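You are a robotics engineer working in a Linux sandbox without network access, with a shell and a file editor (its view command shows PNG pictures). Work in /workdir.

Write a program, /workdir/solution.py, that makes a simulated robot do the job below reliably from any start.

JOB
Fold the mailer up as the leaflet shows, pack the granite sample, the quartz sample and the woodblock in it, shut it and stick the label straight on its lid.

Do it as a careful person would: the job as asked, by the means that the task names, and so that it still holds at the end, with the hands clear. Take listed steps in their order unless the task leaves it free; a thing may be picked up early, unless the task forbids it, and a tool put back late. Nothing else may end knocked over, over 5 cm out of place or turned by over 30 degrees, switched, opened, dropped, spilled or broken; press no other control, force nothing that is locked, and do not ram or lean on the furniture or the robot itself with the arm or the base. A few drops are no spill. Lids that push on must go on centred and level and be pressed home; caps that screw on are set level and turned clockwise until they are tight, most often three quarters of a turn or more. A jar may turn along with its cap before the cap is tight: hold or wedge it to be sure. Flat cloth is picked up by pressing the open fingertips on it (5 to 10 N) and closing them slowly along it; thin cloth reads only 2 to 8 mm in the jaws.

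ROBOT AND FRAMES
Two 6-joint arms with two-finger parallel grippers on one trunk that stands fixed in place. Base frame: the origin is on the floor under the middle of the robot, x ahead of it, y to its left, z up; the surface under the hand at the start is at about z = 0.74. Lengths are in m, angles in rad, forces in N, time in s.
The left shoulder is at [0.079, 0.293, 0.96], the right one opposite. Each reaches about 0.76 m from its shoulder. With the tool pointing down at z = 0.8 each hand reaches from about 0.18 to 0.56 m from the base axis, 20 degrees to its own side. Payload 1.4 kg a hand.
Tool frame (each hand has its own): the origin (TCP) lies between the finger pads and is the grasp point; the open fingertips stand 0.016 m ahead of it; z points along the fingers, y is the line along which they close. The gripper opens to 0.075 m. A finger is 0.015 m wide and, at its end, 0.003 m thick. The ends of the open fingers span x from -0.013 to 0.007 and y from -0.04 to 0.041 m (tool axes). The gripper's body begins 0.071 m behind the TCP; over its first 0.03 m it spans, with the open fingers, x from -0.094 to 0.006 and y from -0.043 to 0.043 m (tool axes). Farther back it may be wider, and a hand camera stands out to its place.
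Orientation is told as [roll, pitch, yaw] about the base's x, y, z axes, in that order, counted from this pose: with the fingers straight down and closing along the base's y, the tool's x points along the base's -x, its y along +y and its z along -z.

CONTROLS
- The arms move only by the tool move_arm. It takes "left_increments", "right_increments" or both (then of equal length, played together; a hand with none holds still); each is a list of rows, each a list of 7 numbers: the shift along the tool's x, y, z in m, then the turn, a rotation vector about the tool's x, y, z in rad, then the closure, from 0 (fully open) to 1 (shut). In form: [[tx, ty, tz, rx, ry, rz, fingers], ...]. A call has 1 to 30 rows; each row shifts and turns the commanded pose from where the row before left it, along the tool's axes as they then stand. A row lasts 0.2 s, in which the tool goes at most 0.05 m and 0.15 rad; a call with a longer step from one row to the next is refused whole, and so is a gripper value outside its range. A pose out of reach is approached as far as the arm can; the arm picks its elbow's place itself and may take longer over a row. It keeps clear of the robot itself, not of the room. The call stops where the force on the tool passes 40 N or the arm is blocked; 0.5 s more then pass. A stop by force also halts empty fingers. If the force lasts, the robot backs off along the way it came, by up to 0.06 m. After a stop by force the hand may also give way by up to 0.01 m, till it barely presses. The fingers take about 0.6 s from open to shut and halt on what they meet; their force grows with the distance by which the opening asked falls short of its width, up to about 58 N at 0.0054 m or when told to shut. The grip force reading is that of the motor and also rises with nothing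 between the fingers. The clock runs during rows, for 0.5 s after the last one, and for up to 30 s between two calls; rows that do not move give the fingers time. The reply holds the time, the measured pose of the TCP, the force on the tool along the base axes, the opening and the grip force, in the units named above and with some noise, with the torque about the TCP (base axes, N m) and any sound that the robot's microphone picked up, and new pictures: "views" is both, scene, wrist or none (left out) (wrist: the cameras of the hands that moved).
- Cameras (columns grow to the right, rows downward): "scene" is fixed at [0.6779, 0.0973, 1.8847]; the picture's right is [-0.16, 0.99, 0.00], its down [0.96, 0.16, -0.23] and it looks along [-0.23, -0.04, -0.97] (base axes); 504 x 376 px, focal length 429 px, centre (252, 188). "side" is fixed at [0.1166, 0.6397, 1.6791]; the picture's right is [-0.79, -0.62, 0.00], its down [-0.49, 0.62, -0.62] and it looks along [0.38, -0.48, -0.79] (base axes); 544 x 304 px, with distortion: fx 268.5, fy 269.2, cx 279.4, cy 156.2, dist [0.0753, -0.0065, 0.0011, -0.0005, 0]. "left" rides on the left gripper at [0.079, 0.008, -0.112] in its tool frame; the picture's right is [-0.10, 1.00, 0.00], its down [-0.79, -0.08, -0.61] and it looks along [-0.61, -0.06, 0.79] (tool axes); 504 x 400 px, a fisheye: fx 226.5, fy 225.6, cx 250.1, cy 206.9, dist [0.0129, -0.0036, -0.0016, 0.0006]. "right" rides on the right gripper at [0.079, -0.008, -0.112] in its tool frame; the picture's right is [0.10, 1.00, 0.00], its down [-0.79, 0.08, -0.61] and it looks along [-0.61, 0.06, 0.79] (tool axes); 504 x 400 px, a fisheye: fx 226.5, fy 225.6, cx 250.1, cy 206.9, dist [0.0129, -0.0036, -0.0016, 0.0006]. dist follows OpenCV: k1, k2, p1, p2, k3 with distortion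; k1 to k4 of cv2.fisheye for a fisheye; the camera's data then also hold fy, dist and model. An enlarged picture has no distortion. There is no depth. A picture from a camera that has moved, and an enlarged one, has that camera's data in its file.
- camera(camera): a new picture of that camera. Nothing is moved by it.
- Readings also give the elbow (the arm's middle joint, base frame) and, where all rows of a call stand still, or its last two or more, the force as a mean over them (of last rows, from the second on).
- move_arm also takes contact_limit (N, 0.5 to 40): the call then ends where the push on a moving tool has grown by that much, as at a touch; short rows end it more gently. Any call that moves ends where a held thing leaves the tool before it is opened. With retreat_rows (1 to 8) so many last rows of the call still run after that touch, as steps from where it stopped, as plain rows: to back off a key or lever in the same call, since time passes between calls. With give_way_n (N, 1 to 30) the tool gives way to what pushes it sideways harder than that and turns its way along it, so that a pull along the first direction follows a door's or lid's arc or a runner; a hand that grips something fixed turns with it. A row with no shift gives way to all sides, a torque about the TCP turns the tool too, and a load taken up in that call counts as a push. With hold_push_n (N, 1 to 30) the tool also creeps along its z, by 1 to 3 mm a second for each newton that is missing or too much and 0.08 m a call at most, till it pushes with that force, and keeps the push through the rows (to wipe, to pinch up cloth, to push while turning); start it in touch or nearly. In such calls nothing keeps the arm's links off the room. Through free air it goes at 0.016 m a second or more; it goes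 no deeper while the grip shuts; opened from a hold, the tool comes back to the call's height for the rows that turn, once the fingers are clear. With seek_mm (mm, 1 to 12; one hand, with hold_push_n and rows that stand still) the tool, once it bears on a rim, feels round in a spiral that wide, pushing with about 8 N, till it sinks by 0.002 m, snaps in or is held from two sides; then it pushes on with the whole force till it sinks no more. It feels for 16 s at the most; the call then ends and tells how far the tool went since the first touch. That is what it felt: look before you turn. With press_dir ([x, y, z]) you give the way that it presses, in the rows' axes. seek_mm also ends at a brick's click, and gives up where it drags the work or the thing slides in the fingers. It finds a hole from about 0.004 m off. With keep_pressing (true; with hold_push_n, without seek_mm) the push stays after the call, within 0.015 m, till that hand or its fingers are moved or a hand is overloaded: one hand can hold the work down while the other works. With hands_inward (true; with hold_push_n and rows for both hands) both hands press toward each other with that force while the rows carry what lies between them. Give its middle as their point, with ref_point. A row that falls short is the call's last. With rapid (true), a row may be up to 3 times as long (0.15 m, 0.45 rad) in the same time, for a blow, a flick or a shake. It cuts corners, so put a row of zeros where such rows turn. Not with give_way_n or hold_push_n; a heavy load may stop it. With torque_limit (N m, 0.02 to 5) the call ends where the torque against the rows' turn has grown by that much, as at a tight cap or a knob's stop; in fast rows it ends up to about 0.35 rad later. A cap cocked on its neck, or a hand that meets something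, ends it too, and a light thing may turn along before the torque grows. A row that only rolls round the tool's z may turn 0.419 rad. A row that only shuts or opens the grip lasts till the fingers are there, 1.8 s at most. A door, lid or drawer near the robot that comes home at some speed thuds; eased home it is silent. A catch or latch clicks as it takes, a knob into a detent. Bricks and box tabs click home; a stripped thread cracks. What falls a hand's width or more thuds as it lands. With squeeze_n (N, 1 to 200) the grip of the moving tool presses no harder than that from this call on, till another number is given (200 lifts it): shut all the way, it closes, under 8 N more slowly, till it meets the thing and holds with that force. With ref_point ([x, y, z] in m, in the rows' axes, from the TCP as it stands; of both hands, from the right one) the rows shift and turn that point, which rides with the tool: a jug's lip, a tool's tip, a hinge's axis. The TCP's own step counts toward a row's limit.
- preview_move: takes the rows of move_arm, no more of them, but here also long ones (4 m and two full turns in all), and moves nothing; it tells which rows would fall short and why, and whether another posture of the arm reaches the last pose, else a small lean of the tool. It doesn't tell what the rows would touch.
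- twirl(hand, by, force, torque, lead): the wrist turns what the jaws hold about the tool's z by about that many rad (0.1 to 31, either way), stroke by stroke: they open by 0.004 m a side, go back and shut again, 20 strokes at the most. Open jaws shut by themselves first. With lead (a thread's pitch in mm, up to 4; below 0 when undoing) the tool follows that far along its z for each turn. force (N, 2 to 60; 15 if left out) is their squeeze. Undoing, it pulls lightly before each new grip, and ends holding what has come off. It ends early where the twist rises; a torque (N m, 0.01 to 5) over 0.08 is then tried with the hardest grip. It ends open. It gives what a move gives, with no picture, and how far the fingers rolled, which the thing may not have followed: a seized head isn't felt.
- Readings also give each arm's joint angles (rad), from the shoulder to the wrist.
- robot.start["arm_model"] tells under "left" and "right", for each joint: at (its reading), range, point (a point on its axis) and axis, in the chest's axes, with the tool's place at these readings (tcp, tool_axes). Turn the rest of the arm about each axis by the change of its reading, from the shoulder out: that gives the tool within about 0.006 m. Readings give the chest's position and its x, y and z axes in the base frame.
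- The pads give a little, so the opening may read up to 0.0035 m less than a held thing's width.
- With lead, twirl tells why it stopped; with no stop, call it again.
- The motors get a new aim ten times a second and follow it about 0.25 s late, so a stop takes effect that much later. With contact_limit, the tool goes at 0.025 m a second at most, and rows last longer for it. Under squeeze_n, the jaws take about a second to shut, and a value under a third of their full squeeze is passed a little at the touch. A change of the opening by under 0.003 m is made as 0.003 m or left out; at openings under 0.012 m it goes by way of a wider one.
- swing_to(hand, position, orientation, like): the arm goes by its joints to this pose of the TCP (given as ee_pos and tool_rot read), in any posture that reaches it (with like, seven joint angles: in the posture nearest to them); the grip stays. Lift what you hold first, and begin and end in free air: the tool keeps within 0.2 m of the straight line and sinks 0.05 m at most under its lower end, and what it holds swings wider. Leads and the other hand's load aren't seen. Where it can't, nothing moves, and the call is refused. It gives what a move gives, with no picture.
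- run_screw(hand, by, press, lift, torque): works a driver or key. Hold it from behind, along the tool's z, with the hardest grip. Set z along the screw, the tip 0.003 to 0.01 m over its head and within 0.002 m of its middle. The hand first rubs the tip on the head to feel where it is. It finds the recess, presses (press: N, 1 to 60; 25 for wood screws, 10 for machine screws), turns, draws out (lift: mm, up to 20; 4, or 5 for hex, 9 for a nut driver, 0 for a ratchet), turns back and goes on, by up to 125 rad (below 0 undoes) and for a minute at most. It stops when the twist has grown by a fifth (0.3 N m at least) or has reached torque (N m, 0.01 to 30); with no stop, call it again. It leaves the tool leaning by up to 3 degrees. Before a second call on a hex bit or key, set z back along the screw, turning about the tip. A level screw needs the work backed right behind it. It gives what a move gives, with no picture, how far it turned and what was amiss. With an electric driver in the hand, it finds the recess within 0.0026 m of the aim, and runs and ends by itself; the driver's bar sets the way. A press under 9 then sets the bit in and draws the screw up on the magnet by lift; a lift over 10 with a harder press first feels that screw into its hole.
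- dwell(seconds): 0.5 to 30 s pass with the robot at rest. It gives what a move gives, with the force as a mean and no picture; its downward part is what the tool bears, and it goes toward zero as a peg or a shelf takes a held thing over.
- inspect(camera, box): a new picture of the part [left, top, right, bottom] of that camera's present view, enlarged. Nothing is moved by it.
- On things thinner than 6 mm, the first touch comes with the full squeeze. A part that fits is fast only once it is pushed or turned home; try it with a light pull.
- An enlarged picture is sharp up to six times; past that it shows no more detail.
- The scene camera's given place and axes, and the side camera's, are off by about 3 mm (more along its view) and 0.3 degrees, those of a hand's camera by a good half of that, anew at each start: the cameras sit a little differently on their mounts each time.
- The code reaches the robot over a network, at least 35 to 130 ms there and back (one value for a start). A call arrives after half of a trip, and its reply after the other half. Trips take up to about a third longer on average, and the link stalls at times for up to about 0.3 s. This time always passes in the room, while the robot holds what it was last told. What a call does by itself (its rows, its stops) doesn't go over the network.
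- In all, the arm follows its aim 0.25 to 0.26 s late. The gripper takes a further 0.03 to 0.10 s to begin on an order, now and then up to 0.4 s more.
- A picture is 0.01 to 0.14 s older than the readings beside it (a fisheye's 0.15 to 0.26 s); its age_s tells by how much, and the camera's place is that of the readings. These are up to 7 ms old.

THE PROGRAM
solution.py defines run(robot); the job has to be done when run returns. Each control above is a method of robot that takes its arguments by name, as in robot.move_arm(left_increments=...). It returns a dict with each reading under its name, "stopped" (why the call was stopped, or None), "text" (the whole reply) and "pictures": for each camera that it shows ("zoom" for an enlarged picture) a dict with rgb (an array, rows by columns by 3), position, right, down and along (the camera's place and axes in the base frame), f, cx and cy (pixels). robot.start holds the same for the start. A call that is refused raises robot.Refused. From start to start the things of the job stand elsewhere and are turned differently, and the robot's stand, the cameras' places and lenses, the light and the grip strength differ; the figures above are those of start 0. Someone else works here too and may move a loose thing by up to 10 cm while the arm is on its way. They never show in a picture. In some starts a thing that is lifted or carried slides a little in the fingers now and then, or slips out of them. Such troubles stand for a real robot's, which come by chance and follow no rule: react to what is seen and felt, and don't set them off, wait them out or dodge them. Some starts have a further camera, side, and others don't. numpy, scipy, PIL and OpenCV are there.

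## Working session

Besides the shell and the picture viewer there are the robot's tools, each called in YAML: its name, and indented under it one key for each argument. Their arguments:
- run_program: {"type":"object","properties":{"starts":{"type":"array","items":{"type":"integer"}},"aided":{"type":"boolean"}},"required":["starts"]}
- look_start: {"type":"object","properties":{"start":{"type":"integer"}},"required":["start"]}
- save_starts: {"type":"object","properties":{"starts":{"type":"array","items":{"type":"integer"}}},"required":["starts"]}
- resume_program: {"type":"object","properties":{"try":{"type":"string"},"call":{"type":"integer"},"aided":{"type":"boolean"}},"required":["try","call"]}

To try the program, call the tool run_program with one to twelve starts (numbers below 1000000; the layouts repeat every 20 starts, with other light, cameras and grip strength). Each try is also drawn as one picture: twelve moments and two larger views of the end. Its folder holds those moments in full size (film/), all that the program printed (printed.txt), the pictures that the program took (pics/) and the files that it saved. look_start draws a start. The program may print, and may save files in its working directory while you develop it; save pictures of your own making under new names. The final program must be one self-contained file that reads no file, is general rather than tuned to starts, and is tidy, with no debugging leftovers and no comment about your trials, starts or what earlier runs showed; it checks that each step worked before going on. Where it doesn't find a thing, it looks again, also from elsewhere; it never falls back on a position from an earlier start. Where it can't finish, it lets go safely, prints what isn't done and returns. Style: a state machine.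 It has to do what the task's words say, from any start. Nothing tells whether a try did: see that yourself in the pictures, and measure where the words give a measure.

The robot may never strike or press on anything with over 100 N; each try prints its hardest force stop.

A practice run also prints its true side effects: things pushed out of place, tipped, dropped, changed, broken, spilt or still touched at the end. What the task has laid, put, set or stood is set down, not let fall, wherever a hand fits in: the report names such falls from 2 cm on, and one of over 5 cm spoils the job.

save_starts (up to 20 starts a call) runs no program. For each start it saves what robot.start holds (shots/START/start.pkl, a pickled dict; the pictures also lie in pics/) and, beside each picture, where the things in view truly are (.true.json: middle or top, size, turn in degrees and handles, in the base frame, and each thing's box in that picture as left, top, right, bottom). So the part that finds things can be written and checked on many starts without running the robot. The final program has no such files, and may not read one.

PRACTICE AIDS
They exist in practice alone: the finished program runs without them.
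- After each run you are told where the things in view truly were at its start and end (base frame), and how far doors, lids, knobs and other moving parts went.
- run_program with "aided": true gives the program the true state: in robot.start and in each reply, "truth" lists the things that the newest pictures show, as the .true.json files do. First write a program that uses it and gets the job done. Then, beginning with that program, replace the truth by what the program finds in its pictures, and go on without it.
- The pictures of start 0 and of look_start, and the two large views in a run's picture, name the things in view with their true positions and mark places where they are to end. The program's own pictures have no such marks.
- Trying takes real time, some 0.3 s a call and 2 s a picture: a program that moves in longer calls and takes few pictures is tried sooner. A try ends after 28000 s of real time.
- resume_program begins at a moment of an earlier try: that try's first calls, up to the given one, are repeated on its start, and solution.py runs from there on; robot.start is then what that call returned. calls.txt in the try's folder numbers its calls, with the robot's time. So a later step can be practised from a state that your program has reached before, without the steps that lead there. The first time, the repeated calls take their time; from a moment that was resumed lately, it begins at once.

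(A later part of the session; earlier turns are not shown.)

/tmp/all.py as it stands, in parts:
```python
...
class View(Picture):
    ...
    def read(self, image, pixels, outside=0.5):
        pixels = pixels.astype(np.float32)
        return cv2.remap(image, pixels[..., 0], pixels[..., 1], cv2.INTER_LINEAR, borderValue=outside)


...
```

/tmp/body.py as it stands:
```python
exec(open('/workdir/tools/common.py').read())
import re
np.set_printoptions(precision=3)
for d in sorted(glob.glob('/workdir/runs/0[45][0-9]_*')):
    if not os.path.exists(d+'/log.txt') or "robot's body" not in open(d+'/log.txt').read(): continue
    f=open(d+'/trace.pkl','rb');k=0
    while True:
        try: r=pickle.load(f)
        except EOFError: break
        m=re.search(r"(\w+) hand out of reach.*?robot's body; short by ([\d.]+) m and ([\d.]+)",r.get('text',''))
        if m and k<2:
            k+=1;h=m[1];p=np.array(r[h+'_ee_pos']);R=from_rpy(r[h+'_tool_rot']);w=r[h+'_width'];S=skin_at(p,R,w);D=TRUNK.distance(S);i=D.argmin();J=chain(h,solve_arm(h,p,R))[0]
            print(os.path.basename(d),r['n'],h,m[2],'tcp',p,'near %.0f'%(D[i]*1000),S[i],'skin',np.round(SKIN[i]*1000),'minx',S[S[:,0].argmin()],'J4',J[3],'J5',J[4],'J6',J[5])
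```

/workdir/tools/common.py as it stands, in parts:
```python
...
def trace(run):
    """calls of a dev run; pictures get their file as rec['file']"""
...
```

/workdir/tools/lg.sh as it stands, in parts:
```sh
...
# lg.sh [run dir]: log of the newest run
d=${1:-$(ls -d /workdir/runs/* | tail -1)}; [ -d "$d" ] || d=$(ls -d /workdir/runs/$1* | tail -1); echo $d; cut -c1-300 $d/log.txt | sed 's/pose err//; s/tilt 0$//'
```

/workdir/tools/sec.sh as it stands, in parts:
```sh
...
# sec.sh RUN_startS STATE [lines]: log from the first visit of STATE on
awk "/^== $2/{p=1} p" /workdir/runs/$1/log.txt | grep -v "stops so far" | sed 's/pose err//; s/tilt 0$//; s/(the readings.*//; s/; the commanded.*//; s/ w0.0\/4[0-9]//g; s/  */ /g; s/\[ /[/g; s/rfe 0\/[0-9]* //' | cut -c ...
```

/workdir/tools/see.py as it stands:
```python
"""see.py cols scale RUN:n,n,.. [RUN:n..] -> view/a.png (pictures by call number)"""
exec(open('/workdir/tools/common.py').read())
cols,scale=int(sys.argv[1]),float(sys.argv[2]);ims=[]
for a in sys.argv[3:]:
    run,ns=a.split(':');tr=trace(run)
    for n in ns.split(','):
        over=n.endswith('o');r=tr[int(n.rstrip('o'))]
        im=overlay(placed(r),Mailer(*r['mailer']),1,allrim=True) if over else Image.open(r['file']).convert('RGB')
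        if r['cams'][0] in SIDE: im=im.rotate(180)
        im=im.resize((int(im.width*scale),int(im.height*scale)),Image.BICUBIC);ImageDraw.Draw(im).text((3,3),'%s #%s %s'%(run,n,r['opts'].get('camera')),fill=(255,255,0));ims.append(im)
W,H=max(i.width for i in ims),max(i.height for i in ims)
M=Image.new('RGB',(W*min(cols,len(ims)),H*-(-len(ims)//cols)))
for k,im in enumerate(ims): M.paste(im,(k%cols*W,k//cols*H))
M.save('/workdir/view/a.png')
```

```bash
cd /workdir; for s in 76 66 65; do echo "## $s"; grep -B4 -A2 -m1 "^TROUBLE" runs/061_start$s/log.txt | sed 's/pose err//; s/tilt 0$//; s/(the readings.*//; s/; the commanded.*//; s/ w0.0\/4[0-9]//g; s/  */ /g; s/\[ /[/g' | cut -c1-220; done; python3 - <<'E'
exec(open('/workdir/tools/common.py').read())
import glob,re
for d in sorted(glob.glob('/workdir/runs/061_*')):
    tr=trace(d.split('/')[-1])
    s=[l for r in tr.values() for l in r['text'].split('\n') if 'stops so far' in l or 'hardest' in l]
    print(d[-7:], s[-1][:200] if s else None)
tr=trace('061_start62'); print(tr[77]['text'][:900])
tr=trace('061_start65'); print(tr[226]['text'][:900])
E
cat tools/common.py | head -60; cat tools/dry.py
```

```text
## 76
hold r [-50 8 4] d[-1 1 6] F[2 1 -20]
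pried #210 t386 l [197 0 85] d[-24 2 -13] F[-1 1 0] w69.8/0 r [-50 8 4] d[2 0 7] F[1 1 -20] | fron=80 lfe=82 lbe=86 lt=12 li=-2 rfe=81 rbe=85 ro=40 rt=26 | [0.1 -1.7 -0.4] 0.0 
 look #212 left n=222 fron 91/80 lo 1/0 lt 10/12 [-1.9 -0.9 -1.1] 0.1 
 TEXT #213 stopped in row 4 (left hand): the force on the tool passed its limit at 40 N 
TROUBLE a move was stopped on its way
failed #215 t391 l [222 3 31] d[0 -1 0] F[1 0 -2] w69.8/0 | fron=80 lfe=82 lt=9 li=-1 rfe=81 rbe=85 ro=40 rt=26 | [-1.9 -0.9 -2.1] 0.1 
 look #223 None n=506 fron 91/80 [-0.1 -0.1 -1.3] 0.2 
## 66
 look #143 right n=363 rfe 11/12 [-1.8 2.1 2.8] 0.3 
zipped #146 t256 r [100 -118 4] d[11 -3 1] F[-6 6 -1] w70.8/2 l [11 -5 4] d[-2 -3 -2] F[1 -3 -20] | rfe=18 | [-1.8 2.1 2.8] 0.3 
lifted #148 t259 r [111 -103 38] d[-20 28 9] F[2 0 1] w70.4/0 l [11 -5 4] d[-2 -3 -2] F[1 -3 -19] | rfe=21 | [-1.8 2.1 2.8] 0.3 
 look #150 right n=349 fron 1/0 rfe 20/21 [-3.1 0.8 3. ] 0.6 
TROUBLE the front panel is folded by 1 degrees only
failed #151 t262 r [80 -133 40] d[0 -1 0] F[0 0 0] w73.4/0 | fron=0 rfe=21 | [-3.1 0.8 3. ] 0.6 
 look #157 None n=584 [-0.5 1.3 1.6] 0.6 
## 65
gripped 2 #221 t421 r [104 105 41] d[0 4 2] F[0 0 0] w2.1/19 l [45 -15 4] d[-2 -3 3] F[1 1 -23] w0.0/37 | fron=85 lfe=81 rfe=81 rbe=83 ro=36 rt=26 ri=1 | [-1.9 0.4 -0.8] -1.0 
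cranked #223 t424 r [108 78 58] d[1 8 0] F[0 -7 2] w2.1/19 l [45 -15 4] d[0 -1 4] F[1 5 -23] w0.0/38 | fron=85 back=23 lfe=81 rfe=81 rbe=78 ro=36 rt=26 ri=1 | [-1.9 0.4 -0.8] -1.0 
cranked #225 t426 r [108 51 60] d[2 3 3] F[-1 -6 0] w2.1/18 l [45 -15 4] d[0 -1 4] F[2 6 -22] w0.0/37 | fron=85 back=50 lfe=81 rfe=81 rbe=78 ro=36 rt=26 ri=1 | [-1.9 0.4 -0.8] -1.0 
 TEXT #226 stopped in row 6 (right hand): the arm was blocked
TROUBLE a move was stopped on its way
failed #228 t430 r [104 40 61] d[0 -1 -1] F[0 -1 -1] w2.1/19 | fron=85 back=66 lfe=81 rfe=81 rbe=82 ro=35 rt=26 ri=1 | [-0. -4.7 -2.8] 1.0 tilt 1
 look #236 None n=97 [-0.4 4.5 -24.9] 0.1 tilt 23
start60 None
start61 None
start62 stops so far: 1, the hardest at 40 N
start64 None
start65 stops so far: 1
start66 None
start68 stops so far: 1, the hardest at 40 N
start70 stops so far: 3, the hardest at 40 N
start76 stops so far: 6, the hardest at 40 N
t: 130.6
left_ee_pos: [0.4247, 0.021, 0.7585]
left_tool_rot: [-0.471, -0.484, -0.894]
left_wrist_force: [1.5, -0.3, 2.8]
left_ft_torque: [-0.04, -0.04, -0.02]
left_width: 0.0
left_finger_force: 0.0
left_joint angles: [0.475, 0.908, 0.0, 1.492, 0.499, 0.949, -0.457]
left_elbow: [0.2629, 0.196, 1.122]
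right_ee_pos: [0.3073, -0.0377, 0.7826]
right_tool_rot: [-0.276, -0.04, 1.572]
right_wrist_force: [-1.4, -1.0, 0.2]
right_ft_torque: [0.0, 0.05, 0.0]
right_width: 0.0543
right_finger_force: 0.5
right_joint angles: [0.977, 0.555, 0.0, 1.983, 0.415, 1.777, -0.609]
right_elbow: [0.149, -0.1678, 1.1839]
right joints allow a turn about the tool's z of: [2.793, -1.396]
chest position: [-0.0001, -0.0001, 0.9601]
chest axes: [[1.0, 0.0, 0.0001], [0.0, 1.0, 0.0], [-0.0001, 0.0, 1.0]]
stops so far: 1, the hardest at 40 N
stopped in row 18 (left hand): the force on the tool passed its limit at 40 N (the
t: 428.6
left_ee_pos: [0.3865, 0.0028, 0.7633]
left_tool_rot: [-0.473, -0.442, -0.159]
left_wrist_force: [0.5, -0.3, -0.7]
left_ft_torque: [-0.04, -0.02, 0.04]
left_width: 0.0
left_finger_force: 37.1
left_joint angles: [0.607, 0.651, 0.0, 2.03, -0.129, 1.323, 0.415]
left_elbow: [0.208, 0.197, 1.1701]
right_ee_pos: [0.4402, -0.0594, 0.8076]
right_tool_rot: [0.129, -0.73, -0.009]
right_wrist_force: [-0.8, -1.0, 1.2]
right_ft_torque: [0.02, 0.08, -0.02]
right_width: 0.0021
right_finger_force: 18.5
right_joint angles: [0.628, 0.497, 0.0, 2.082, -0.126, 1.866, 0.482]
right_elbow: [0.178, -0.214, 1.192]
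left joints allow a turn about the tool's z of: [2.443, -1.571]
right joints allow a turn about the tool's z of: [1.571, -2.618]
chest position: [-0.0002, 0.0, 0.9599]
chest axes: [[1.0, 0.0, 0.0], [0.0, 1.0, 0.0], [0.0, 0.0, 1.0]]
stops so far: 1
stopped in row 6 (right hand): the arm was bloc
import sys,json,pickle,glob,os
_src=''.join(open(_f).read() for _f in sorted(glob.glob('/workdir/src/[a-y]_*.py')));open('/tmp/all.py','w').write(_src);exec(compile(_src,'/tmp/all.py','exec'))

from PIL import Image,ImageDraw
np.set_printoptions(precision=4,suppress=True,linewidth=200)
def load(f):
    f=f[:-4] if f.endswith('.png') else f
    d=json.load(open(f+'.json'));d['rgb']=np.array(Image.open(f+'.png').convert('RGB'));return Picture(d)
def plane(pic,o,a,b,ra,rb,res,grid=0.01):
    A,B=np.meshgrid(np.arange(ra[0],ra[1],res),np.arange(rb[1],rb[0],-res))
    im=Image.fromarray(pic.sample(o+A[...,None]*a+B[...,None]*b))
    if grid:
        d=ImageDraw.Draw(im,'RGBA')
        for k in range(int(np.ceil(ra[0]/grid)),int(ra[1]/grid)+1):
            x=(k*grid-ra[0])/res;d.line([x,0,x,im.height],fill=(0,255,255,160 if k%5==0 else 50))
            if k%2==0:d.text((x+1,0),str(round(k*grid*1000)),fill=(255,255,0))
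        for k in range(int(np.ceil(rb[0]/grid)),int(rb[1]/grid)+1):
            y=(rb[1]-k*grid)/res;d.line([0,y,im.width,y],fill=(0,255,255,160 if k%5==0 else 50))
            if k%2==0:d.text((0,y),str(round(k*grid*1000)),fill=(255,255,0))
    return im
HALF=np.array([(0,-111),(8,-114),(11,-122),(100.5,-122),(100.5,-120.5),(130,-118.5),(155,-104),(155,-61.5),(167,-60.5),(167,-56.5),(234.5,-53.5),(234.5,53.5),(167,56.5),(167,60.5),(155,61.5),(155,104),(130,118.5),(100.5,120.5),(100,126.5),(110,131),(120,139),(130,150),(138,161),(146.5,174),(146.5,211.5),(92.5,230),(92.5,237),(87.5,237),(87.5,272),(86,280),(81,287.5),(74,292.5),(65,294)])*1e-3
OUT=np.r_[HALF,HALF[::-1]*[-1,1]]
def truth(i):
    th={}
    for f in glob.glob(f'/workdir/shots/{i}/pics/*.true.json'):
        for e in json.load(open(f))['things']: th[e['name']]=e
    return th
def loadv(f):
    f=f[:-4] if f.endswith('.png') else f
    d=json.load(open(f+'.json'));d['rgb']=np.array(Image.open(f+'.png').convert('RGB'));return View(d)
def overlay(v,m,scale=2,guess=None,allrim=False):
    im=Image.fromarray(v.rgb).resize((v.rgb.shape[1]*scale,v.rgb.shape[0]*scale),Image.BICUBIC);d=ImageDraw.Draw(im)
    def dots(px,col):
        for x,y in (px+0.5)*scale-0.5: d.rectangle([x-.5,y-.5,x+.5,y+.5],fill=col)
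    if guess: dots(outline_points(v,guess)[2],(255,255,0))
    if allrim:
        fr=list(m.frames().values());dots(v.project(np.array([fr[n][1]+fr[n][0][:,:2]@uv*MM for n,uv in zip(RIM_PANEL,RIM_PLACE)])),(0,255,255))
    _,P,px,ac=outline_points(v,m)
    if len(px):
        e=find_edges(v,px,ac,3);ok=np.abs(e)<1.2;dots(px[ok],(0,255,0));dots(px[~ok],(255,0,0))
    return im
def trace(run):
    """calls of a dev run; pictures get their file as rec['file']"""
    d=sorted(glob.glob('/workdir/runs/%s*'%run),key=len)[0] if not run.startswith('/') else run;out=[]
    with open(d+'/trace.pkl','rb') as f:
        while True:
            try: out.append(pickle.load(f))
            except EOFError: break
    fs=[f for f in sorted(glob.glob(d+'/pics/*.png'),key=lambda f:int(os.path.basename(f).split('_')[0]))]
    pics=[r for r in out if r['cams']]
    for r,f in zip(pics[::-1],fs[::-1]):
        assert f.endswith(r['cams'][0]+'.png'),(f,r['cams']);r['file']=f
    return {r['n']:r for r in out}
def placed(rec):
    """the view of a traced picture, where the program took it to be"""
    v=loadv(rec['file']);c=rec['cams'][0]
    if c in SIDE:
        a=Arm.__new__(Arm);a.hand=c;a.home=solve_arm(c,np.array([0.38,0.3*SIDE[c],0.85]),DOWN);a.__dict__.update({k:x for k,x in rec['arms'][c].items() if k!='q'});a.place_view(v,rec['arms'][c]['q'])
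    elif rec['opts'].get('camera')=='scene':
        v.position=v.position+rec['scene_error'][:3];v.axes=v.axes@from_rotvec(rec['scene_error'][3:]).T
"""dry.py LAYOUTS [stop=STATE] [touch=1] [times=1] : runs states without physics, reports tight spots"""
import sys,os,pickle,functools,warnings,inspect as _i
warnings.simplefilter('ignore')
os.makedirs('/tmp/dry',exist_ok=True);os.chdir('/tmp/dry')
exec(compile(open('/workdir/solution.py').read(),'solution.py','exec'));exec(open('/workdir/tools/body.py').read())
@functools.lru_cache(None)
def cloud(w): return hand_cloud(w*0.001)
def gaps(st):
    C={};B={};out={}
    for h,(p,R,w) in st.items():
        C[h]=cloud(int(round(w*200))*5)@R.T+p;q=solve_arm(h,p,R);out['m'+h[0]]=margin(h,p,R)*1000/17.45
        B[h]=arm_balls(h,q)
        if getattr(JOB,'feeder',None): out['feed'+h[0]]=min(b.distance(C[h]).min() for b in JOB.feeder[:1 if hasattr(JOB,'spin') else 2])*1000
        out['cam'+h[0]]=(C[h][-12:,2].min()-0.74)*1000
        allp=np.r_[np.c_[C[h],np.zeros(len(C[h]))],B[h][8:]]
        out['body'+h[0]]=min(TRUNK.distance(skin_at(p,R,w)).min(),(TRUNK.distance(B[h][8:,:3])-B[h][8:,3]).min())*1000
    d=cKDTree(C['left']).query(C['right'],distance_upper_bound=0.06)[0].min()
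    for a,b in (('left','right'),('right','left')):
        d=min(d,(cKDTree(C[a]).query(B[b][:,:3])[0]-B[b][:,3]).min())
    d=min(d,(np.linalg.norm(B['left'][:,None,:3]-B['right'][None,:,:3],axis=2)-B['left'][:,None,3]-B['right'][None,:,3]).min())
    out['hh']=d*1000
    return out
_g=np.stack(np.meshgrid(np.arange(-240,240,3.),np.arange(-122,295,3.)),-1).reshape(-1,2);_n=panel_at(_g)
GRID={n:np.r_[_g[_n==i],RIM_PLACE[RIM_PANEL==i]] for i,n in enumerate(NAMES)}
def hand_depth(pts,p,R,w):
    """rough signed distance (mm) of points to the hand"""
    x,y,z=((pts-p)@R).T;h=TIP-z;ay=np.abs(y)
    x0,t=np.interp(h,FINGER[:,0],FINGER[:,1]),np.interp(h,FINGER[:,0],FINGER[:,2])
    fin=np.max([-h,h-0.08,(x0-x)*0.72,x-0.007,w/2-ay,ay-w/2-t],0)
    body=np.max([0.071-h+0.009,h-0.105,-0.096-x,x-0.007,ay-0.043],0)
    cyl=np.max([0.1-h,h-0.21,np.hypot(x+0.044,y)-0.031],0)
    cam=np.max([np.abs(x-0.088)-0.016,ay-0.019,np.abs(h-0.138)-0.016],0)
    rod=np.max([np.abs(x-0.035)-0.05,ay-0.006,np.abs(h-0.138)-0.006],0)
    return np.min([fin,body,cyl,cam,rod],0)*1000
def touching(m,h,p,R,w,lim=3):
    out={}
    q=solve_arm(h,p,R);B=arm_balls(h,q)[8:] if q is not None else np.zeros((0,4))
    for n,(Rn,pn) in m.frames().items():
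        pts=pn+GRID[n]@Rn[:,:2].T*MM;d=hand_depth(pts,p,R,w).min()-1.5
        if len(B) and pts[:,2].max()>0.85: d=min(d,(np.linalg.norm(pts[:,None]-B[:,:3],axis=2)-B[:,3]).min()*1000)
        if d<lim and (pts[:,2].max()>0.75 or d<-3): out[h[0]+':'+abbr(n)]=d
    return out
class Fake:
    class Refused(Exception): pass
    def __init__(s):
        s.start=pickle.load(open('/workdir/shots/2/start.pkl','rb'));s.start['dry']=1
    def dwell(s,**k): return dict(JOB.arms['left'].reading|{k:v for k,v in JOB.arms['right'].reading.items() if k.startswith('right')},text='',t=JOB.tap.t+k.get('seconds',0))
    camera=inspect=dwell
def dry_move(s,ways,rest=0,**opt):
    aims={h:s.arms[h].steps(w) for h,w in ways.items()};n=max(map(len,aims.values()))+rest
    plans={h:s.arms[h].commands(a+a[-1:]*(n-len(a))) for h,a in aims.items()};worst={}
    def keep(d,i):
        for k,v in d.items():
            if v<worst.get(k,(999,))[0]: worst[k]=(v,i)
    for i in range(n):
        for h in ways:
            a=s.arms[h];a.commanded,a.drag,a.aim=plans[h][i]
        if i%STRIDE and i<n-1: continue
        keep({k:v for k,v in gaps({h:(*a.commanded,a.aim['gap']) for h,a in s.arms.items()}).items() if k[:3]!='cam'},i)
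        keep({k+('' if k[:3]=='cam' else "'"):v for k,v in gaps({h:(*a.tcp(a.aim),a.aim['gap']) for h,a in s.arms.items()}).items()},i)
        for h in ways:
            if JOB.mailer and TOUCH: keep(touching(JOB.mailer,h,*s.arms[h].tcp(s.arms[h].aim),s.arms[h].aim['gap']),i)
    for h,a in s.arms.items():
        p,R=a.tcp(a.aim);q=solve_arm(h,p,R);P,A,_,_=chain(h,q);q=q+FLEX*(np.cross(A,p-P)@a.aim['push']);p,R=chain(h,q)[2:]
        a.reading={**a.reading,h+'_joint angles':np.insert(q,2,0),h+'_width':0.04 if abs(a.aim['gap']-0.03)<1e-6 else a.aim['gap'],h+'_ee_pos':p,h+'_wrist_force':-a.aim['push'],h+'_tool_rot':Rotation.from_matrix(R@DOWN).as_euler('xyz')}
    JOB.tap.t+=0.2*n+0.7;s.clicks+=1
    lim=LIM
    bad=' '.join('%s=%.0f@%d'%(k,v,i) for k,(v,i) in worst.items() if (TOUCH if ':' in k else v<lim[k[0]]))
    fr=[f for f in _i.stack() if f.filename=='solution.py' and f.function not in ('go','work','move','run')]
    if bad: print('  ','<'.join('%s:%d'%(f.function,f.lineno) for f in fr[:2]),JOB.hand[0],'n=%d'%n,bad)
    return True
Rig.move=dry_move;STRIDE=2;TOUCH=False;LIM={'m':1,'c':10,'b':4,'h':8,'f':8}
def truth(i):
    return {e['name']:e for f in glob.glob(f'/workdir/shots/{i}/pics/*.true.json') for e in json.load(open(f))['things']}
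import glob,json
from PIL import Image
def loadv(f):
    d=json.load(open(f[:-4]+'.json'));d['rgb']=np.array(Image.open(f).convert('RGB'));return View(d)
class Dry(Dev):
    def look_over(s,around=None,half=0): s.park(*SIDE);return [s.view,s.view]
    def take_stock(s):
        s.park(*SIDE)
        if not hasattr(s,'ground'):
            t=truth(s.i);P=lambda e:np.r_[e['centre'][:2],math.radians(e['yaw']+90)]
            s.blocks=[P(e) for n,e in t.items() if n.endswith('sample') or n=='woodblock'];s.label=P(t['label']);s.feeder=feeder_boxes(s.label)
            s.taken=bulky(table_map(s.view,strangeness(s.view,s.mailer,s.feeder),LOW,HIGH,CELL));s.taken[:round(0.55/CELL)]=False;s.taken[:25]=True
            s.ground=Ground(s.taken,[b.corners for b in s.feeder])
    def sight_block(s,h,b): return b
    def require_grip(s,h,w): pass
    def look_in_tray(s): pass
    def drag(s,b,g): super().drag(b,g);s.blocks=[g if x is b else x for x in s.blocks]
    def pick(s,h,b): r=super().pick(h,b);s.blocks=s.others(b);return r
def setup(i):
    global JOB
    JOB=Dry(Fake());JOB.i=JOB.layout=i;JOB.park(*SIDE)
    f=sorted(glob.glob('/workdir/runs/0[14]7_start%d/pics/*_scene.png'%i))[1:] or glob.glob('/workdir/shots/%d/pics/*scene.png'%i)
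    JOB.view=loadv(f[0]);m=truth(i)['mailer'];JOB.mailer=Mailer.lying(*m['centre'][:2],math.radians(m['yaw']));JOB.edge=near_edge(JOB.view);return JOB
if __name__=='__main__':
    a=sys.argv[1:];opt=dict(x.split('=') for x in a if '=' in x);TOUCH='touch' in opt
    for i in [int(x) for x in a if x.isdigit()]:
        job=setup(i);state='plan';print('--',i);ts=[]
        try:
            while state and state!=opt.get('stop') and len(ts)<40:
                t=job.tap.t;name=state;state=getattr(job,state)();ts.append('%s %.0f'%(name,job.tap.t-t))
        except Trouble as e: print('TROUBLE',state,e)
        print(', '.join(ts) if 'times' in opt else '',int(job.tap.t))
```

```bash
cd /workdir; cat src/g_x_arrange.py; cat src/i_pack.py
```

```text
STRAIGHT = -math.pi / 2
RIM = RIM_PLACE[::7] * MM


def room_taken(marks, widths):
    """Points (m) all over the room that the hands take low beside the mailer, which is so wide (mm) at these v."""
    return np.array([(u, v) for v in sweep(marks[0], marks[-1], 10)
                     for u in np.linspace(-1, 1, 17) * np.interp(v, marks, widths)]) * MM


ROOM_TO_BEND = room_taken((-140, -50, -40, 75, 80, 160), (215, 205, 283, 307, 212, 219))
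ROOM_TO_FOLD = room_taken((-140, -50, -40, 20, 30, 140), (145, 145, 235, 235, 150, 150))
ROOM_TO_PRY = room_taken((-30, 30), (262, 262))


def laid_out(points, mailer):
    return mailer.p[:2] + points @ mailer.R[:2, :2].T


def hub_of(mailer):
    """The pose of the flat blank's middle."""
    return np.r_[mailer.at(0, 47, 0)[:2], mailer.yaw]


def around_hub(hub, angles=None):
    return Mailer.lying(*(hub[:2] - rot(EZ, hub[2])[:2, 1] * 47 * MM), hub[2], angles)


class Arranging(Bench):
    """The states that find everything and bring the blank to where it can be folded. Each returns the next one's name."""

    def survey(self):
        self.mailer = next(filter(None, map(search_blank, self.views())), None)
        if self.mailer is None:
            raise Trouble("the blank is not to be seen")
        return "calibrate"

    def calibrate(self):
        scene, shots = self.look_over(self.mailer.at(0, 47, 0), 0.33)[1], []
        for hand, s in SIDE.items():
            x, y, _ = self.mailer.at(0, 47, 0) - SHOULDER[hand]
            bearing = np.clip(-s * math.degrees(math.atan2(y, x)), 0, 42)
            for swing, heading, tilt, lean, far, z in (
                    (-10, -40, 10, 0, 0.32, 0.84), (0, -15, 30, -20, 0.46, 0.81), (5, 15, 10, 18, 0.38, 0.80),
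                    (-10, 60, 30, 0, 0.41, 0.81), (16, 60, 8, -15, 0.35, 0.80), (0, 10, 20, 0, 0.33, 0.84)):
                out = np.array(cos_sin(-s * (bearing + swing))) * min(far, math.hypot(x, y) + 0.04)
                pose = tool(-s * (bearing + swing + heading), tilt, -s * lean)
                self.rig.go({hand: [dict(at=np.r_[SHOULDER[hand][:2] + out, z], tool=pose, gap=0.0)]}, rest=2)
                shots.append((hand, *self.rig.snap(hand)))
            self.park(hand)
        self.mailer, used = self.rig.calibrate(shots, scene, self.mailer)
        if used < 3:
            raise Trouble("the hand cameras do not find the blank")
        self.edge, before = near_edge(self.rig.place_scene(self.rig.scene)), self.mailer
        self.observe()
        if misplacement(self.mailer, before) > 1.5:
            raise Trouble("the blank has been moved meanwhile")
        return "plan"

    def look_over(self, around=None, half=0.3):
        """The scene with both arms swung aside, and an enlarged part of it if a place is given."""
        self.park(*SIDE)
        self.rig.go({hand: [dict(at=np.array([0.12, 0.52 * s, 0.93]), tool=tool(72 * s))] for hand, s in SIDE.items()}, rest=1)
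        views = [self.rig.overview()] + ([] if around is None else [self.rig.overview(around, half)])
        self.park(*SIDE)
        return views

    def views(self):
        """Pictures of the table, as many as are asked for: the scene with the arms in two places, then the hands' own."""
        yield self.look_over()[0]
        yield self.rig.overview()
        for y, (hand, s) in itertools.product((0.33, 0.05), SIDE.items()):
            self.rig.go({hand: [dict(at=np.array([0.3, y * s, 0.98]), tool=tool(0, 5), gap=0.0)]}, rest=2)
            view = self.rig.look(hand)
            self.park(hand)
            yield view

    def take_stock(self):
        """Finds the feeder, the samples that are still outside, and the free part of the table."""
        for_label, for_blocks, for_table = itertools.tee(self.views(), 3)
        self.label = next((fit_label(view, label)[0] for view in for_label if (label := search_label(view)) is not None), None)
        if self.label is None:
            raise Trouble("the label is not to be seen")
        self.feeder, self.blocks = feeder_boxes(self.label), []
        while len(self.blocks) < len(self.berths) and (view := next(for_blocks, None)):
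            for block in search_blocks(view, strangeness(view, self.mailer, self.feeder), self.edge, len(self.berths)):
                if len(self.others(block)) == len(self.blocks) < len(self.berths):
                    self.blocks.append(block)
        view = next(for_table)
        taken = bulky(table_map(view, strangeness(view, self.mailer, self.feeder), LOW, HIGH, CELL))
        taken[:round((self.edge + 0.05 - LOW[0]) / CELL)] = False
        taken[:round((0.1 - LOW[0]) / CELL)] = True
        self.taken = taken
        self.ground = Ground(taken, [box.corners for box in self.feeder])

    def best_place(self, points, xs, ys, turns=(0,)):
        """The mailer's pose nearest to the handiest one at which these points stay clear of everything fixed."""
        def cost(x, y, turn):
            room = self.ground.room(laid_out(points, Mailer.lying(x, y, STRAIGHT + turn))).min()
            return 30 * max(0.02 - room, 0) + abs(y - 0.05) + 2 * abs(x - xs[0]) + 0.5 * abs(turn)

        x, y, turn = min(itertools.product(xs, ys, turns), key=lambda pose: cost(*pose))
        return Mailer.lying(x, y, STRAIGHT + turn)

    def route(self, goal):
        """The poses, one for each stroke, by which the blank gets to the goal clear of everything fixed."""
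        start, end, options = hub_of(self.mailer), hub_of(goal), []
        for turn in wrap(end[2] - start[2]) + np.array([0, -2, 2]) * math.pi:
            if abs(turn) < 4.2:
                last = np.r_[end[:2], start[2] + turn]
                options += [[start, last]] + [
                    [start, *(np.array([x, y, start[2] + share * turn]) for share in shares), last]
                    for x in np.arange(self.edge + 0.14, 0.51, 0.02) for y in np.arange(-0.1, 0.26, 0.02)
                    for shares in ((0,), (0.5,), (1,), (0, 1))]

        def strokes(legs):
            return np.concatenate([legs[:1]] + [np.linspace(a, b, 1 + math.ceil(max(
                abs(b[2] - a[2]) / 0.56, np.linalg.norm(b[:2] - a[:2]) / 0.13, 0.1)))[1:] for a, b in zip(legs, legs[1:])])

        def cost(hubs):
            fine = np.linspace(hubs[:-1], hubs[1:], 6)[1:].reshape(-1, 3)
            spots = (fine[:, 0] + 1j * fine[:, 1])[:, None] + np.exp(1j * fine[:, 2:]) * ((RIM - (0, 47 * MM)) @ (1, 1j))
            room = self.ground.room(np.stack([spots.real, spots.imag], -1)).min(1)
            overhang = np.maximum(self.edge - 0.05 - spots.real.min(1), 0)
            return (10 * np.maximum(0.02 - room, 0) + overhang).sum() + 0.1 * len(hubs) + np.abs(np.diff(hubs[:, :2], axis=0)).sum()

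        return [around_hub(hub) for hub in min(map(strokes, options), key=cost)[1:]]

    def plan(self):
        """Chooses where the walls and ears are bent, where all the rest is done, and the way there."""
        self.observe()
        self.take_stock()
        if len(self.blocks) < len(self.berths):
            raise Trouble("a sample is not to be seen")
        lanes = np.arange(0, 0.095, 0.01)
        self.last_place = self.best_place(np.r_[RIM, ROOM_TO_FOLD], [0.395], lanes)
        depths = [self.edge + 0.11 if 0.11 < x - self.edge < 0.14 else x for x in (0.395, 0.382, 0.37)]
        self.middle_place = self.best_place(np.r_[RIM, ROOM_TO_BEND], depths, np.arange(0, 0.165, 0.01), (0, -0.07, -0.14))
        if self.middle_place.p[1] <= lanes[-1] and abs(self.middle_place.yaw - STRAIGHT) < 0.01 and self.middle_place.p[0] > 0.38:
            self.last_place = self.middle_place
        self.strokes = self.route(self.middle_place)
        passed = [self.mailer, *self.strokes, self.last_place]
        outlines = [laid_out(RIM, around_hub(hub_of(a) + t * np.r_[hub_of(b)[:2] - hub_of(a)[:2], wrap(b.yaw - a.yaw)]))
                    for a, b in zip(passed, passed[1:]) for t in np.linspace(0, 1, 7)]
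        self.zone = Ground(np.zeros_like(self.taken), outlines + [laid_out(ROOM_TO_PRY, self.middle_place)])
        return "clear"

    def clear(self):
        """Slides one sample out of the blank's and the hands' way."""
        in_way = [b for b in self.blocks if self.zone.room(Box(b, BLOCK).corners).min() < 0.006]
        _, block, goal = max((self.better_place(block, self.zone) for block in in_way), key=merit_of, default=(0, None, None))
        if goal is None:
            return "to_middle"
        self.drag(block, goal)
        self.take_stock()
        return "clear"

    def in_the_way(self, block, tray=None):
        """The table and all that stands on it, but for this block."""
        boxes = [Box((0.6, 0, 0), (0.9, 2, 0.1), TABLE - 0.115), *self.feeder] + [Box(b, BLOCK) for b in self.others(block)]
        if tray:
            boxes += [Box((*tray.p[:2], tray.yaw), (0.21, 0.124, 0.068)),
                      Box((*tray.at(0, 59, 0)[:2], tray.yaw), (0.296, 0.024, 0.176), TABLE + 0.062)]
        return boxes

    def others(self, block):
        return [b for b in self.blocks if np.linalg.norm(b[:2] - block[:2]) > 0.03]

    @staticmethod
    def hand_for(block):
        return "left" if block[1] > 0.05 else "right"

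    def grasp_for(self, block, boxes):
        """The best way to take a block by its long sides: its merit, the heading and the tilt."""
        arm, options = self.arms[self.hand_for(block)], []
        for heading in math.degrees(block[2]) + np.array([0, 180]):
            for tilt in (30, 37):
                aims = [dict(at=np.r_[block[:2], TABLE + z], tool=tool(heading, tilt), pad=0, gap=0.07) for z in (0.007, 0.05, 0.1)]
                options.append((min(0.02, *(arm.leeway(aim, boxes) for aim in aims)) - tilt * 1e-4, heading, tilt))
        return max(options)

    def better_place(self, block, zone=None):
        """Where a block can be slid to so that it is out of the zone and easy to take: merit, the block, the place."""
        panels = [p + RIM_PLACE[RIM_PANEL == n] @ R[:, :2].T * MM for n, (R, p) in enumerate(self.mailer.frames().values())]
        ground = Ground(self.taken, [box.corners for box in self.feeder] + [Box(b, BLOCK).corners for b in self.others(block)]
                        + [points for points in panels if points[:, 2].min() < TABLE + 0.03])
        rim, boxes = Box(block, BLOCK).corners[::2], self.in_the_way(block, self.last_place)
        rim = np.r_[rim, (rim + rim[[1, 3, 0, 2]]) / 2]
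        best = (-np.inf, block, None)
        for bearing, far in itertools.product(range(0, 360, 15), np.arange(0.03, 0.25, 0.03)):
            shift = np.array([*cos_sin(bearing), 0]) * far
            room = ground.room(rim + np.outer(np.linspace(0, 1, 9), shift)[:, None]).min(1)
            free = min(room[-1] - 0.012, (rim + shift)[:, 0].min() - self.edge - 0.012, room.min() - min(room[0] - 0.003, 0.008),
                       zone.room(rim + shift).min() - 0.018 if zone else 1)
            if free >= 0 and 0.2 < np.linalg.norm((block + shift - SHOULDER[self.hand_for(block)])[:2]) < 0.56:
                merit = max(self.grasp_for(block + shift, boxes)[0], -0.03) - 0.04 * far + 0.2 * min(room[-1], 0.04)
                best = max(best, (merit, block, block + shift), key=merit_of)
        return best

    def hover(self, hand, spot, height, pose, gap):
        arm = self.arms[hand]
        self.rig.go({hand: [dict(at=np.r_[arm.aim["at"][:2], max(arm.aim["at"][2], TABLE + 0.11)], push=NO_PUSH),
                            dict(at=np.r_[spot[:2], TABLE + 0.11], tool=pose, gap=gap, pad=0),
                            dict(at=np.r_[spot[:2], TABLE + height])]}, rest=2)

    def sight_block(self, hand, block):
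        """The block as the hand's camera finds it from above."""
        view = self.rig.look(hand)
        seen, clearness = fit_box(view, strangeness(view, self.mailer, self.feeder), block, BLOCK)
        if clearness < 0.5 or np.linalg.norm(seen[:2] - block[:2]) > 0.025:
            raise Trouble("the sample no longer lies where it was")
        return seen

    def drag(self, block, goal):
        """Slides a block with the fingertips pressed on its top."""
        hand, boxes = self.hand_for(block), self.in_the_way(block, self.mailer if self.mailer.angles["back"] > 45 else None)
        spots = [np.r_[p[:2], TABLE + z] for p in np.linspace(block, goal, 4) for z in (0.02, 0.1)]
        x, y, _ = (block + goal) / 2 - SHOULDER[hand]

        def merit(swing, tilt):
            pose = tool(math.degrees(math.atan2(y, x)) + swing, tilt)
            room = min(self.arms[hand].leeway(dict(at=at, tool=pose, pad=0, gap=0), boxes) for at in spots)
            return min(room, 0.02) - 1e-4 * tilt - 3e-5 * abs(swing)

        swing, tilt = max(itertools.product((0, -30, 30, -60, 60), (8, 18, 27, 35, 42)), key=lambda pose: merit(*pose))
        self.hover(hand, block, 0.05, tool(math.degrees(math.atan2(y, x)) + swing, tilt), 0.0)
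        start = self.sight_block(hand, block)
        count = math.ceil(np.linalg.norm(goal[:2] - start[:2]) / 0.01)
        self.slide({hand: np.linspace(*(np.r_[p[:2], TABLE + BLOCK[2] + 0.002] for p in (start, goal)), count + 1)})

    def slide(self, paths, press=5.0):
        """Sets fingertips down at the starts of their paths and draws them along; what they lag is made up for."""
        self.rig.go({hand: [dict(at=path[0] + 0.014 * EZ)] for hand, path in paths.items()}, rest=2)
        ways = {}
        for hand, path in paths.items():
            miss = (self.arms[hand].tip - self.arms[hand].aim["at"]) * (1, 1, 0)
            ways[hand] = [dict(at=path[0] - miss, pace=0.004), dict(push=-press * EZ, rows=2)]
            for before, at in zip(path, path[1:]):
                step = at - before
                ways[hand].append(dict(at=at, push=0.55 * press * step / (np.linalg.norm(step) + 0.002) - press * EZ))
        for _ in range(3):
            going = self.rig.move(ways, rest=1)
            short = {hand: (path[-1] - self.arms[hand].tip) * (1, 1, 0) for hand, path in paths.items()}
            if not going or max(map(np.linalg.norm, short.values())) < 0.004:
                break
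            ways = {hand: [dict(at=self.arms[hand].aim["at"] + 1.3 * short[hand], rows=2)] for hand in paths}
        self.note("slid")
        self.rig.go({hand: [dict(at=np.r_[self.arms[hand].tip[:2], path[-1][2]], push=NO_PUSH, rows=2),
                            dict(at=np.r_[self.arms[hand].tip[:2], TABLE + 0.1])] for hand, path in paths.items()}, rest=1)

    def stroke_grips(self, poses):
        """For each hand, the path of a spot on the mailer through these poses and the tool's axes for pressing on it."""
        spots, stances = [(48, 15)], [(0, 8), (20, 8), (20, 0)]
        if self.mailer.angles["right outer"] < 20:
            spots = [(62, 5), (140, 20), (70, 90), (65, 190), (0, 200)]
            stances = [(15, 0), (45, 0), (75, 0), (0, 15), (20, 15)]
        if self.mailer.angles["front"] < 5:
            spots += [(70, -90), (0, -85)]
        paths = [np.array([pose.at(s * u, v, CARD + 1) for pose in poses]) for u, v in spots for s in (-1, 1)]
        options = {hand: [] for hand in SIDE}
        raised = [points[points[:, 2] > TABLE + 0.02] for points in (
            pose.carried(np.r_[FACE_PANEL, RIM_PANEL], np.r_[FACE_PLACE, RIM_PLACE])[0] for pose in (poses[0], poses[-1]))]
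        for (hand, arm), path, (inward, lean) in itertools.product(self.arms.items(), paths, stances):
            far = np.linalg.norm((path - SHOULDER[hand])[:, :2], axis=1).max()
            pose = tool(-inward * SIDE[hand], np.interp(far, (0.36, 0.6), (5, 38)), -lean * SIDE[hand])
            aims = [dict(at=at, tool=pose, pad=0, gap=0) for at in path[[0, len(path) // 2, -1]]]
            room = min(0.02, path[:, 0].min() - self.edge - 0.01, *(arm.leeway(aim, self.feeder) for aim in aims))
            bulks = [arm.bulk(aim) for aim in aims]
            for points, (centres, radii) in zip(raised, bulks[::2]):
                room = (cdist(points, centres) - radii - 0.01).min(initial=room)
            options[hand].append((room - 3e-5 * (inward + 3 * lean) - 0.01 * far, path, pose, bulks))

        def merit(left, right):
            apart = min((cdist(a, b) - ra[:, None] - rb).min() for (a, ra), (b, rb) in zip(left[3], right[3]))
            span = np.linalg.norm(left[1][0] - right[1][0])
            return min(left[0], right[0], 0.5 * (apart - 0.03), 0.3 * (span - 0.08)) + 0.2 * (left[0] + right[0])

        best = [sorted(found, key=merit_of)[-14:] for found in options.values()]
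        return {hand: grip[1:3] for hand, grip in zip(SIDE, max(itertools.product(*best), key=lambda pair: merit(*pair)))}

    def stroke(self, goal):
        """Slides and turns the mailer to a pose close by, with a fingertip of each hand pressed on it.

        The fingertips creep on the card, so they go somewhat farther than the mailer is to."""
        start = hub_of(self.mailer)
        step = np.r_[1.17 * (hub_of(goal) - start)[:2], 1.3 * wrap(goal.yaw - self.mailer.yaw)]
        count = math.ceil(max(abs(step[2]) / 0.05, np.linalg.norm(step[:2]) / 0.01, 3))
        poses = [around_hub(hub, self.mailer.angles) for hub in np.linspace(start, start + step, count + 1)]
        grips, ways = self.stroke_grips(poses), {}
        for hand, (path, pose) in grips.items():
            at = self.arms[hand].aim["at"]
            height = max(at[2], TABLE + 0.1)
            ways[hand] = [dict(at=np.r_[at[:2], height]), dict(at=np.r_[path[0][:2], height], gap=0.0, pad=0, tool=pose)]
        self.rig.go(ways, rest=2)
        self.observe("right")
        if misplacement(self.mailer, poses[0]) < 2.5:
            self.slide({hand: path for hand, (path, _) in grips.items()}, 11)
            self.mailer = goal.folded(self.mailer.angles)
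            self.observe("right")

    def place(self, goal, leeway=1.0):
        """Strokes the mailer to a pose, to within so many times 8 mm and 3 degrees."""
        for _ in range(5):
            if misplacement(self.mailer, goal) < leeway:
                return
            self.stroke(goal)
        if misplacement(self.mailer, goal) > 2.4 * leeway:
            raise Trouble("the mailer does not slide to its place")

    def to_middle(self):
        for goal in self.strokes[:-1]:
            self.place(goal, 4)
        self.place(self.middle_place)
        self.station = self.middle_place
        return "start_front"

    def to_last_place(self):
        self.station = self.last_place
        self.place(self.station, 1.6)
        return "nudge_front"


class Packing(Folding):
    """The states that put the samples into the tray."""

    def pick(self, hand, block):
        """Takes a block up from the table. Returns the hand's tilt and how high above the table its tips were."""
        arm, boxes = self.arms[hand], self.in_the_way(block, self.mailer)
        self.hover(hand, block, 0.045, tool(*self.grasp_for(block, boxes)[1:]), OPEN)
        block = self.sight_block(hand, block)
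        _, heading, tilt = self.grasp_for(block, boxes)
        miss = arm.tip - arm.aim["at"]
        self.rig.go({hand: [dict(at=np.r_[block[:2], TABLE + 0.04] - miss, tool=tool(heading, tilt)),
                            dict(at=np.r_[block[:2], TABLE + 0.008] - miss, pace=0.008), dict(rows=1),
                            dict(gap=0.03, rows=4)]}, rest=2, squeeze_n=200)
        self.note("gripped")
        if not 0.035 < arm.width < 0.044:
            raise Trouble("the sample is not in the jaws")
        return tilt, (arm.tip[2] - TABLE) / MM

    def stow(self, berth, tilt, height):
        """Sets the held block down on the tray's floor."""
        arm, lean = self.arms[self.hand], -7 * np.sign(berth)
        weight = (0, 0, 1.0)
        self.rig.go({self.hand: [dict(at=np.r_[arm.tip[:2], TABLE + 0.1], pace=0.02, push=EZ)]}, carrying=True)
        self.work([dict(at=(215, -20, 100), tool=(0, tilt, 0), push=weight, pace=22),
                   dict(at=(berth, -8, 100), tool=(0, tilt, lean), pace=22)], rest=2, carrying=True)
        self.observe(self.hand)
        self.work([dict(at=(berth, 2, 45), pace=15)], rest=2, carrying=True)
        spot = np.array([berth, 2, CARD + height]) - (self.place_of(self.hand) - self.aim_of(self.hand)) * (1, 1, 0)
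        self.work([dict(at=spot, pace=6), dict(push=(0, 0, -2), rows=2)], rest=1, carrying=True)
        self.note("set down")
        if arm.width < 0.012:
            raise Trouble("the sample has slipped out of the jaws")
        self.work([dict(gap=47, push=(0, 0, 0), rows=2), dict(rows=2), dict(at=(*spot[:2], 30), pace=10), dict(at=(berth, -10, 110)), dict(at=(190, -40, 130))])
        self.note("stowed")

    def put_back(self, source):
        """Sets a block that is still in the jaws down where it was taken."""
        arm = self.arms[self.hand]
        if arm.width > 0.012 and arm.aim["gap"] < arm.width - 0.003:
            self.rig.move({self.hand: [dict(at=np.r_[arm.tip[:2], TABLE + 0.11], pace=0.015, push=EZ),
                                       dict(at=np.r_[source["at"][:2], TABLE + 0.11], tool=source["tool"], pace=0.02),
                                       dict(at=source["at"] + 0.02 * EZ), dict(source, pace=0.004)]}, rest=2, carrying=True)

    def look_in_tray(self):
        """Counts the samples in the tray, and keeps the berths that are most free for those that are still outside."""
        self.hand = "right"
        self.work([dict(at=(150, -50, 130), tool=(85, 12, 0), gap=0, pad=0), dict(at=(-35, -15, 115))], rest=2)
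        view, (u, v) = self.rig.look(self.hand), np.meshgrid(np.arange(-92, 93), np.arange(-52, 53))
        self.work([dict(at=(150, -50, 130))])
        tops = self.mailer.p + np.stack([u * MM, v * MM, np.full(u.shape, CARD * MM + BLOCK[2])], -1) @ self.mailer.R.T
        covered = view.read(view.tone, view.project(tops)) < 0.96
        self.note("covered %.2f" % (covered.sum() / 2880))
        if covered.sum() * MM ** 2 < (len(BERTHS) - len(self.blocks) - 0.65) * BLOCK[0] * BLOCK[1]:
            raise Trouble("a sample is neither on the table nor in the tray")
        self.berths = sorted(sorted(BERTHS, key=lambda berth: covered[np.abs(u - berth) < 26].sum())[:len(self.blocks)])

    def pack(self):
        """Packs one sample, the one that is easiest to take."""
        if self.berths:
            self.take_stock()
        if len(self.blocks) < len(self.berths) or not self.blocks:
            self.look_in_tray()
        if not self.blocks:
            return "wings"
        merits = [self.grasp_for(block, self.in_the_way(block, self.mailer))[0] for block in self.blocks]
        block = self.blocks[np.argmax(merits)]
        self.hand = self.hand_for(block)
        if max(merits) < 0.003:
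            _, block, goal = max(map(self.better_place, self.blocks), key=merit_of)
            if goal is None:
                raise Trouble("there is no room to take a sample")
            self.drag(block, goal)
            return "pack"
        berth = self.berths[0 if self.hand == "left" else -1]
        grasp, source = self.pick(self.hand, block), self.arms[self.hand].aim
        try:
            self.stow(berth * -SIDE[self.hand], *grasp)
        except Trouble:
            self.put_back(source)
            raise
        self.berths.remove(berth)
        self.blocks = self.others(block)
        return "pack"
```

```bash
cd /workdir; cat tools/body.py | head -30; python3 tools/see.py 3 1.05 061_start62:221,231,232,233,234,235,245,249,480 2>&1 | tail -1; python3 - <<'E'
exec(open('/workdir/tools/common.py').read())
tr=trace('061_start62')
print([(n,r['opts'].get('camera')) for n,r in tr.items() if r['cams'] and 228<n<280 or r['cams'] and 476<n<486])
E
```

```text
from scipy.spatial import cKDTree

TIP = 0.016
FINGER = np.array([[0, -5, 2.5], [20, -23, 7], [30, -33, 9], [52, -54, 19], [68, -94, 26], [80, -94, 27]]) * 1e-3


def hand_cloud(opening, pitch=0.008):
    """Points on the hand's skin in the tool's frame."""
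    pts = []
    for h in np.r_[0, 0.004, np.arange(0.008, 0.081, pitch)]:
        x0, t = np.interp(h, FINGER[:, 0], FINGER[:, 1]), np.interp(h, FINGER[:, 0], FINGER[:, 2])
        for x in np.linspace(x0, 0.007, int((0.007 - x0) / pitch) + 2):
            pts += [(x, s * (opening / 2 + y), h) for s in (-1, 1) for y in (0, t / 2, t)]
    pts += [(x, y, h) for x in np.linspace(-0.096, 0.007, 11) for y in np.linspace(-0.043, 0.043, 9) for h in (0.08, 0.105)]
    pts += [(-0.044 + 0.029 * math.cos(a), 0.029 * math.sin(a), h)
            for a in np.linspace(0, 6.28, 16) for h in np.arange(0.11, 0.17, 0.011)]
    pts += [(-0.093, y, 0.126) for y in (-0.016, 0, 0.016)]
    pts += [(x, 0, 0.138) for x in np.arange(-0.01, 0.08, 0.01)]
    pts += [(0.088 + a, y, 0.138 + b) for a, b in ((0.016, 0), (0, 0.016), (-0.016, 0), (0, -0.016)) for y in (-0.019, 0, 0.019)]
    pts = np.array(pts)
    pts[:, 2] = TIP - pts[:, 2]
    return pts


def arm_balls(hand, q):
    """Centres and radii of balls that cover the arm from its shoulder to its wrist."""
    P, A, _, _ = chain(hand, q)
    balls = []
    for a, b, r in ((P[1], P[2], 0.045), (P[2], P[3], 0.045), (P[3], P[4], 0.045)):
        balls += [(*(a + (b - a) * k), r) for k in np.linspace(0, 1, int(np.linalg.norm(b - a) / 0.03) + 2)]
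KeyError: 'file'
[(231, 'right'), (233, 'right'), (234, 'left'), (235, 'side'), (238, 'left'), (240, 'left'), (243, 'left'), (245, 'left'), (249, 'left'), (252, 'left'), (256, 'left'), (259, 'right'), (260, 'side'), (263, 'right'), (265, 'right'), (268, 'right'), (270, 'right'), (274, 'right'), (279, 'scene'), (479, 'right'), (480, 'left'), (481, 'side'), (483, 'right'), (484, 'side')]
```

```bash
cd /workdir; python3 tools/see.py 3 1.05 061_start62:234,235,243,245,249,260,480,481,479
```

```text
(no output)
```

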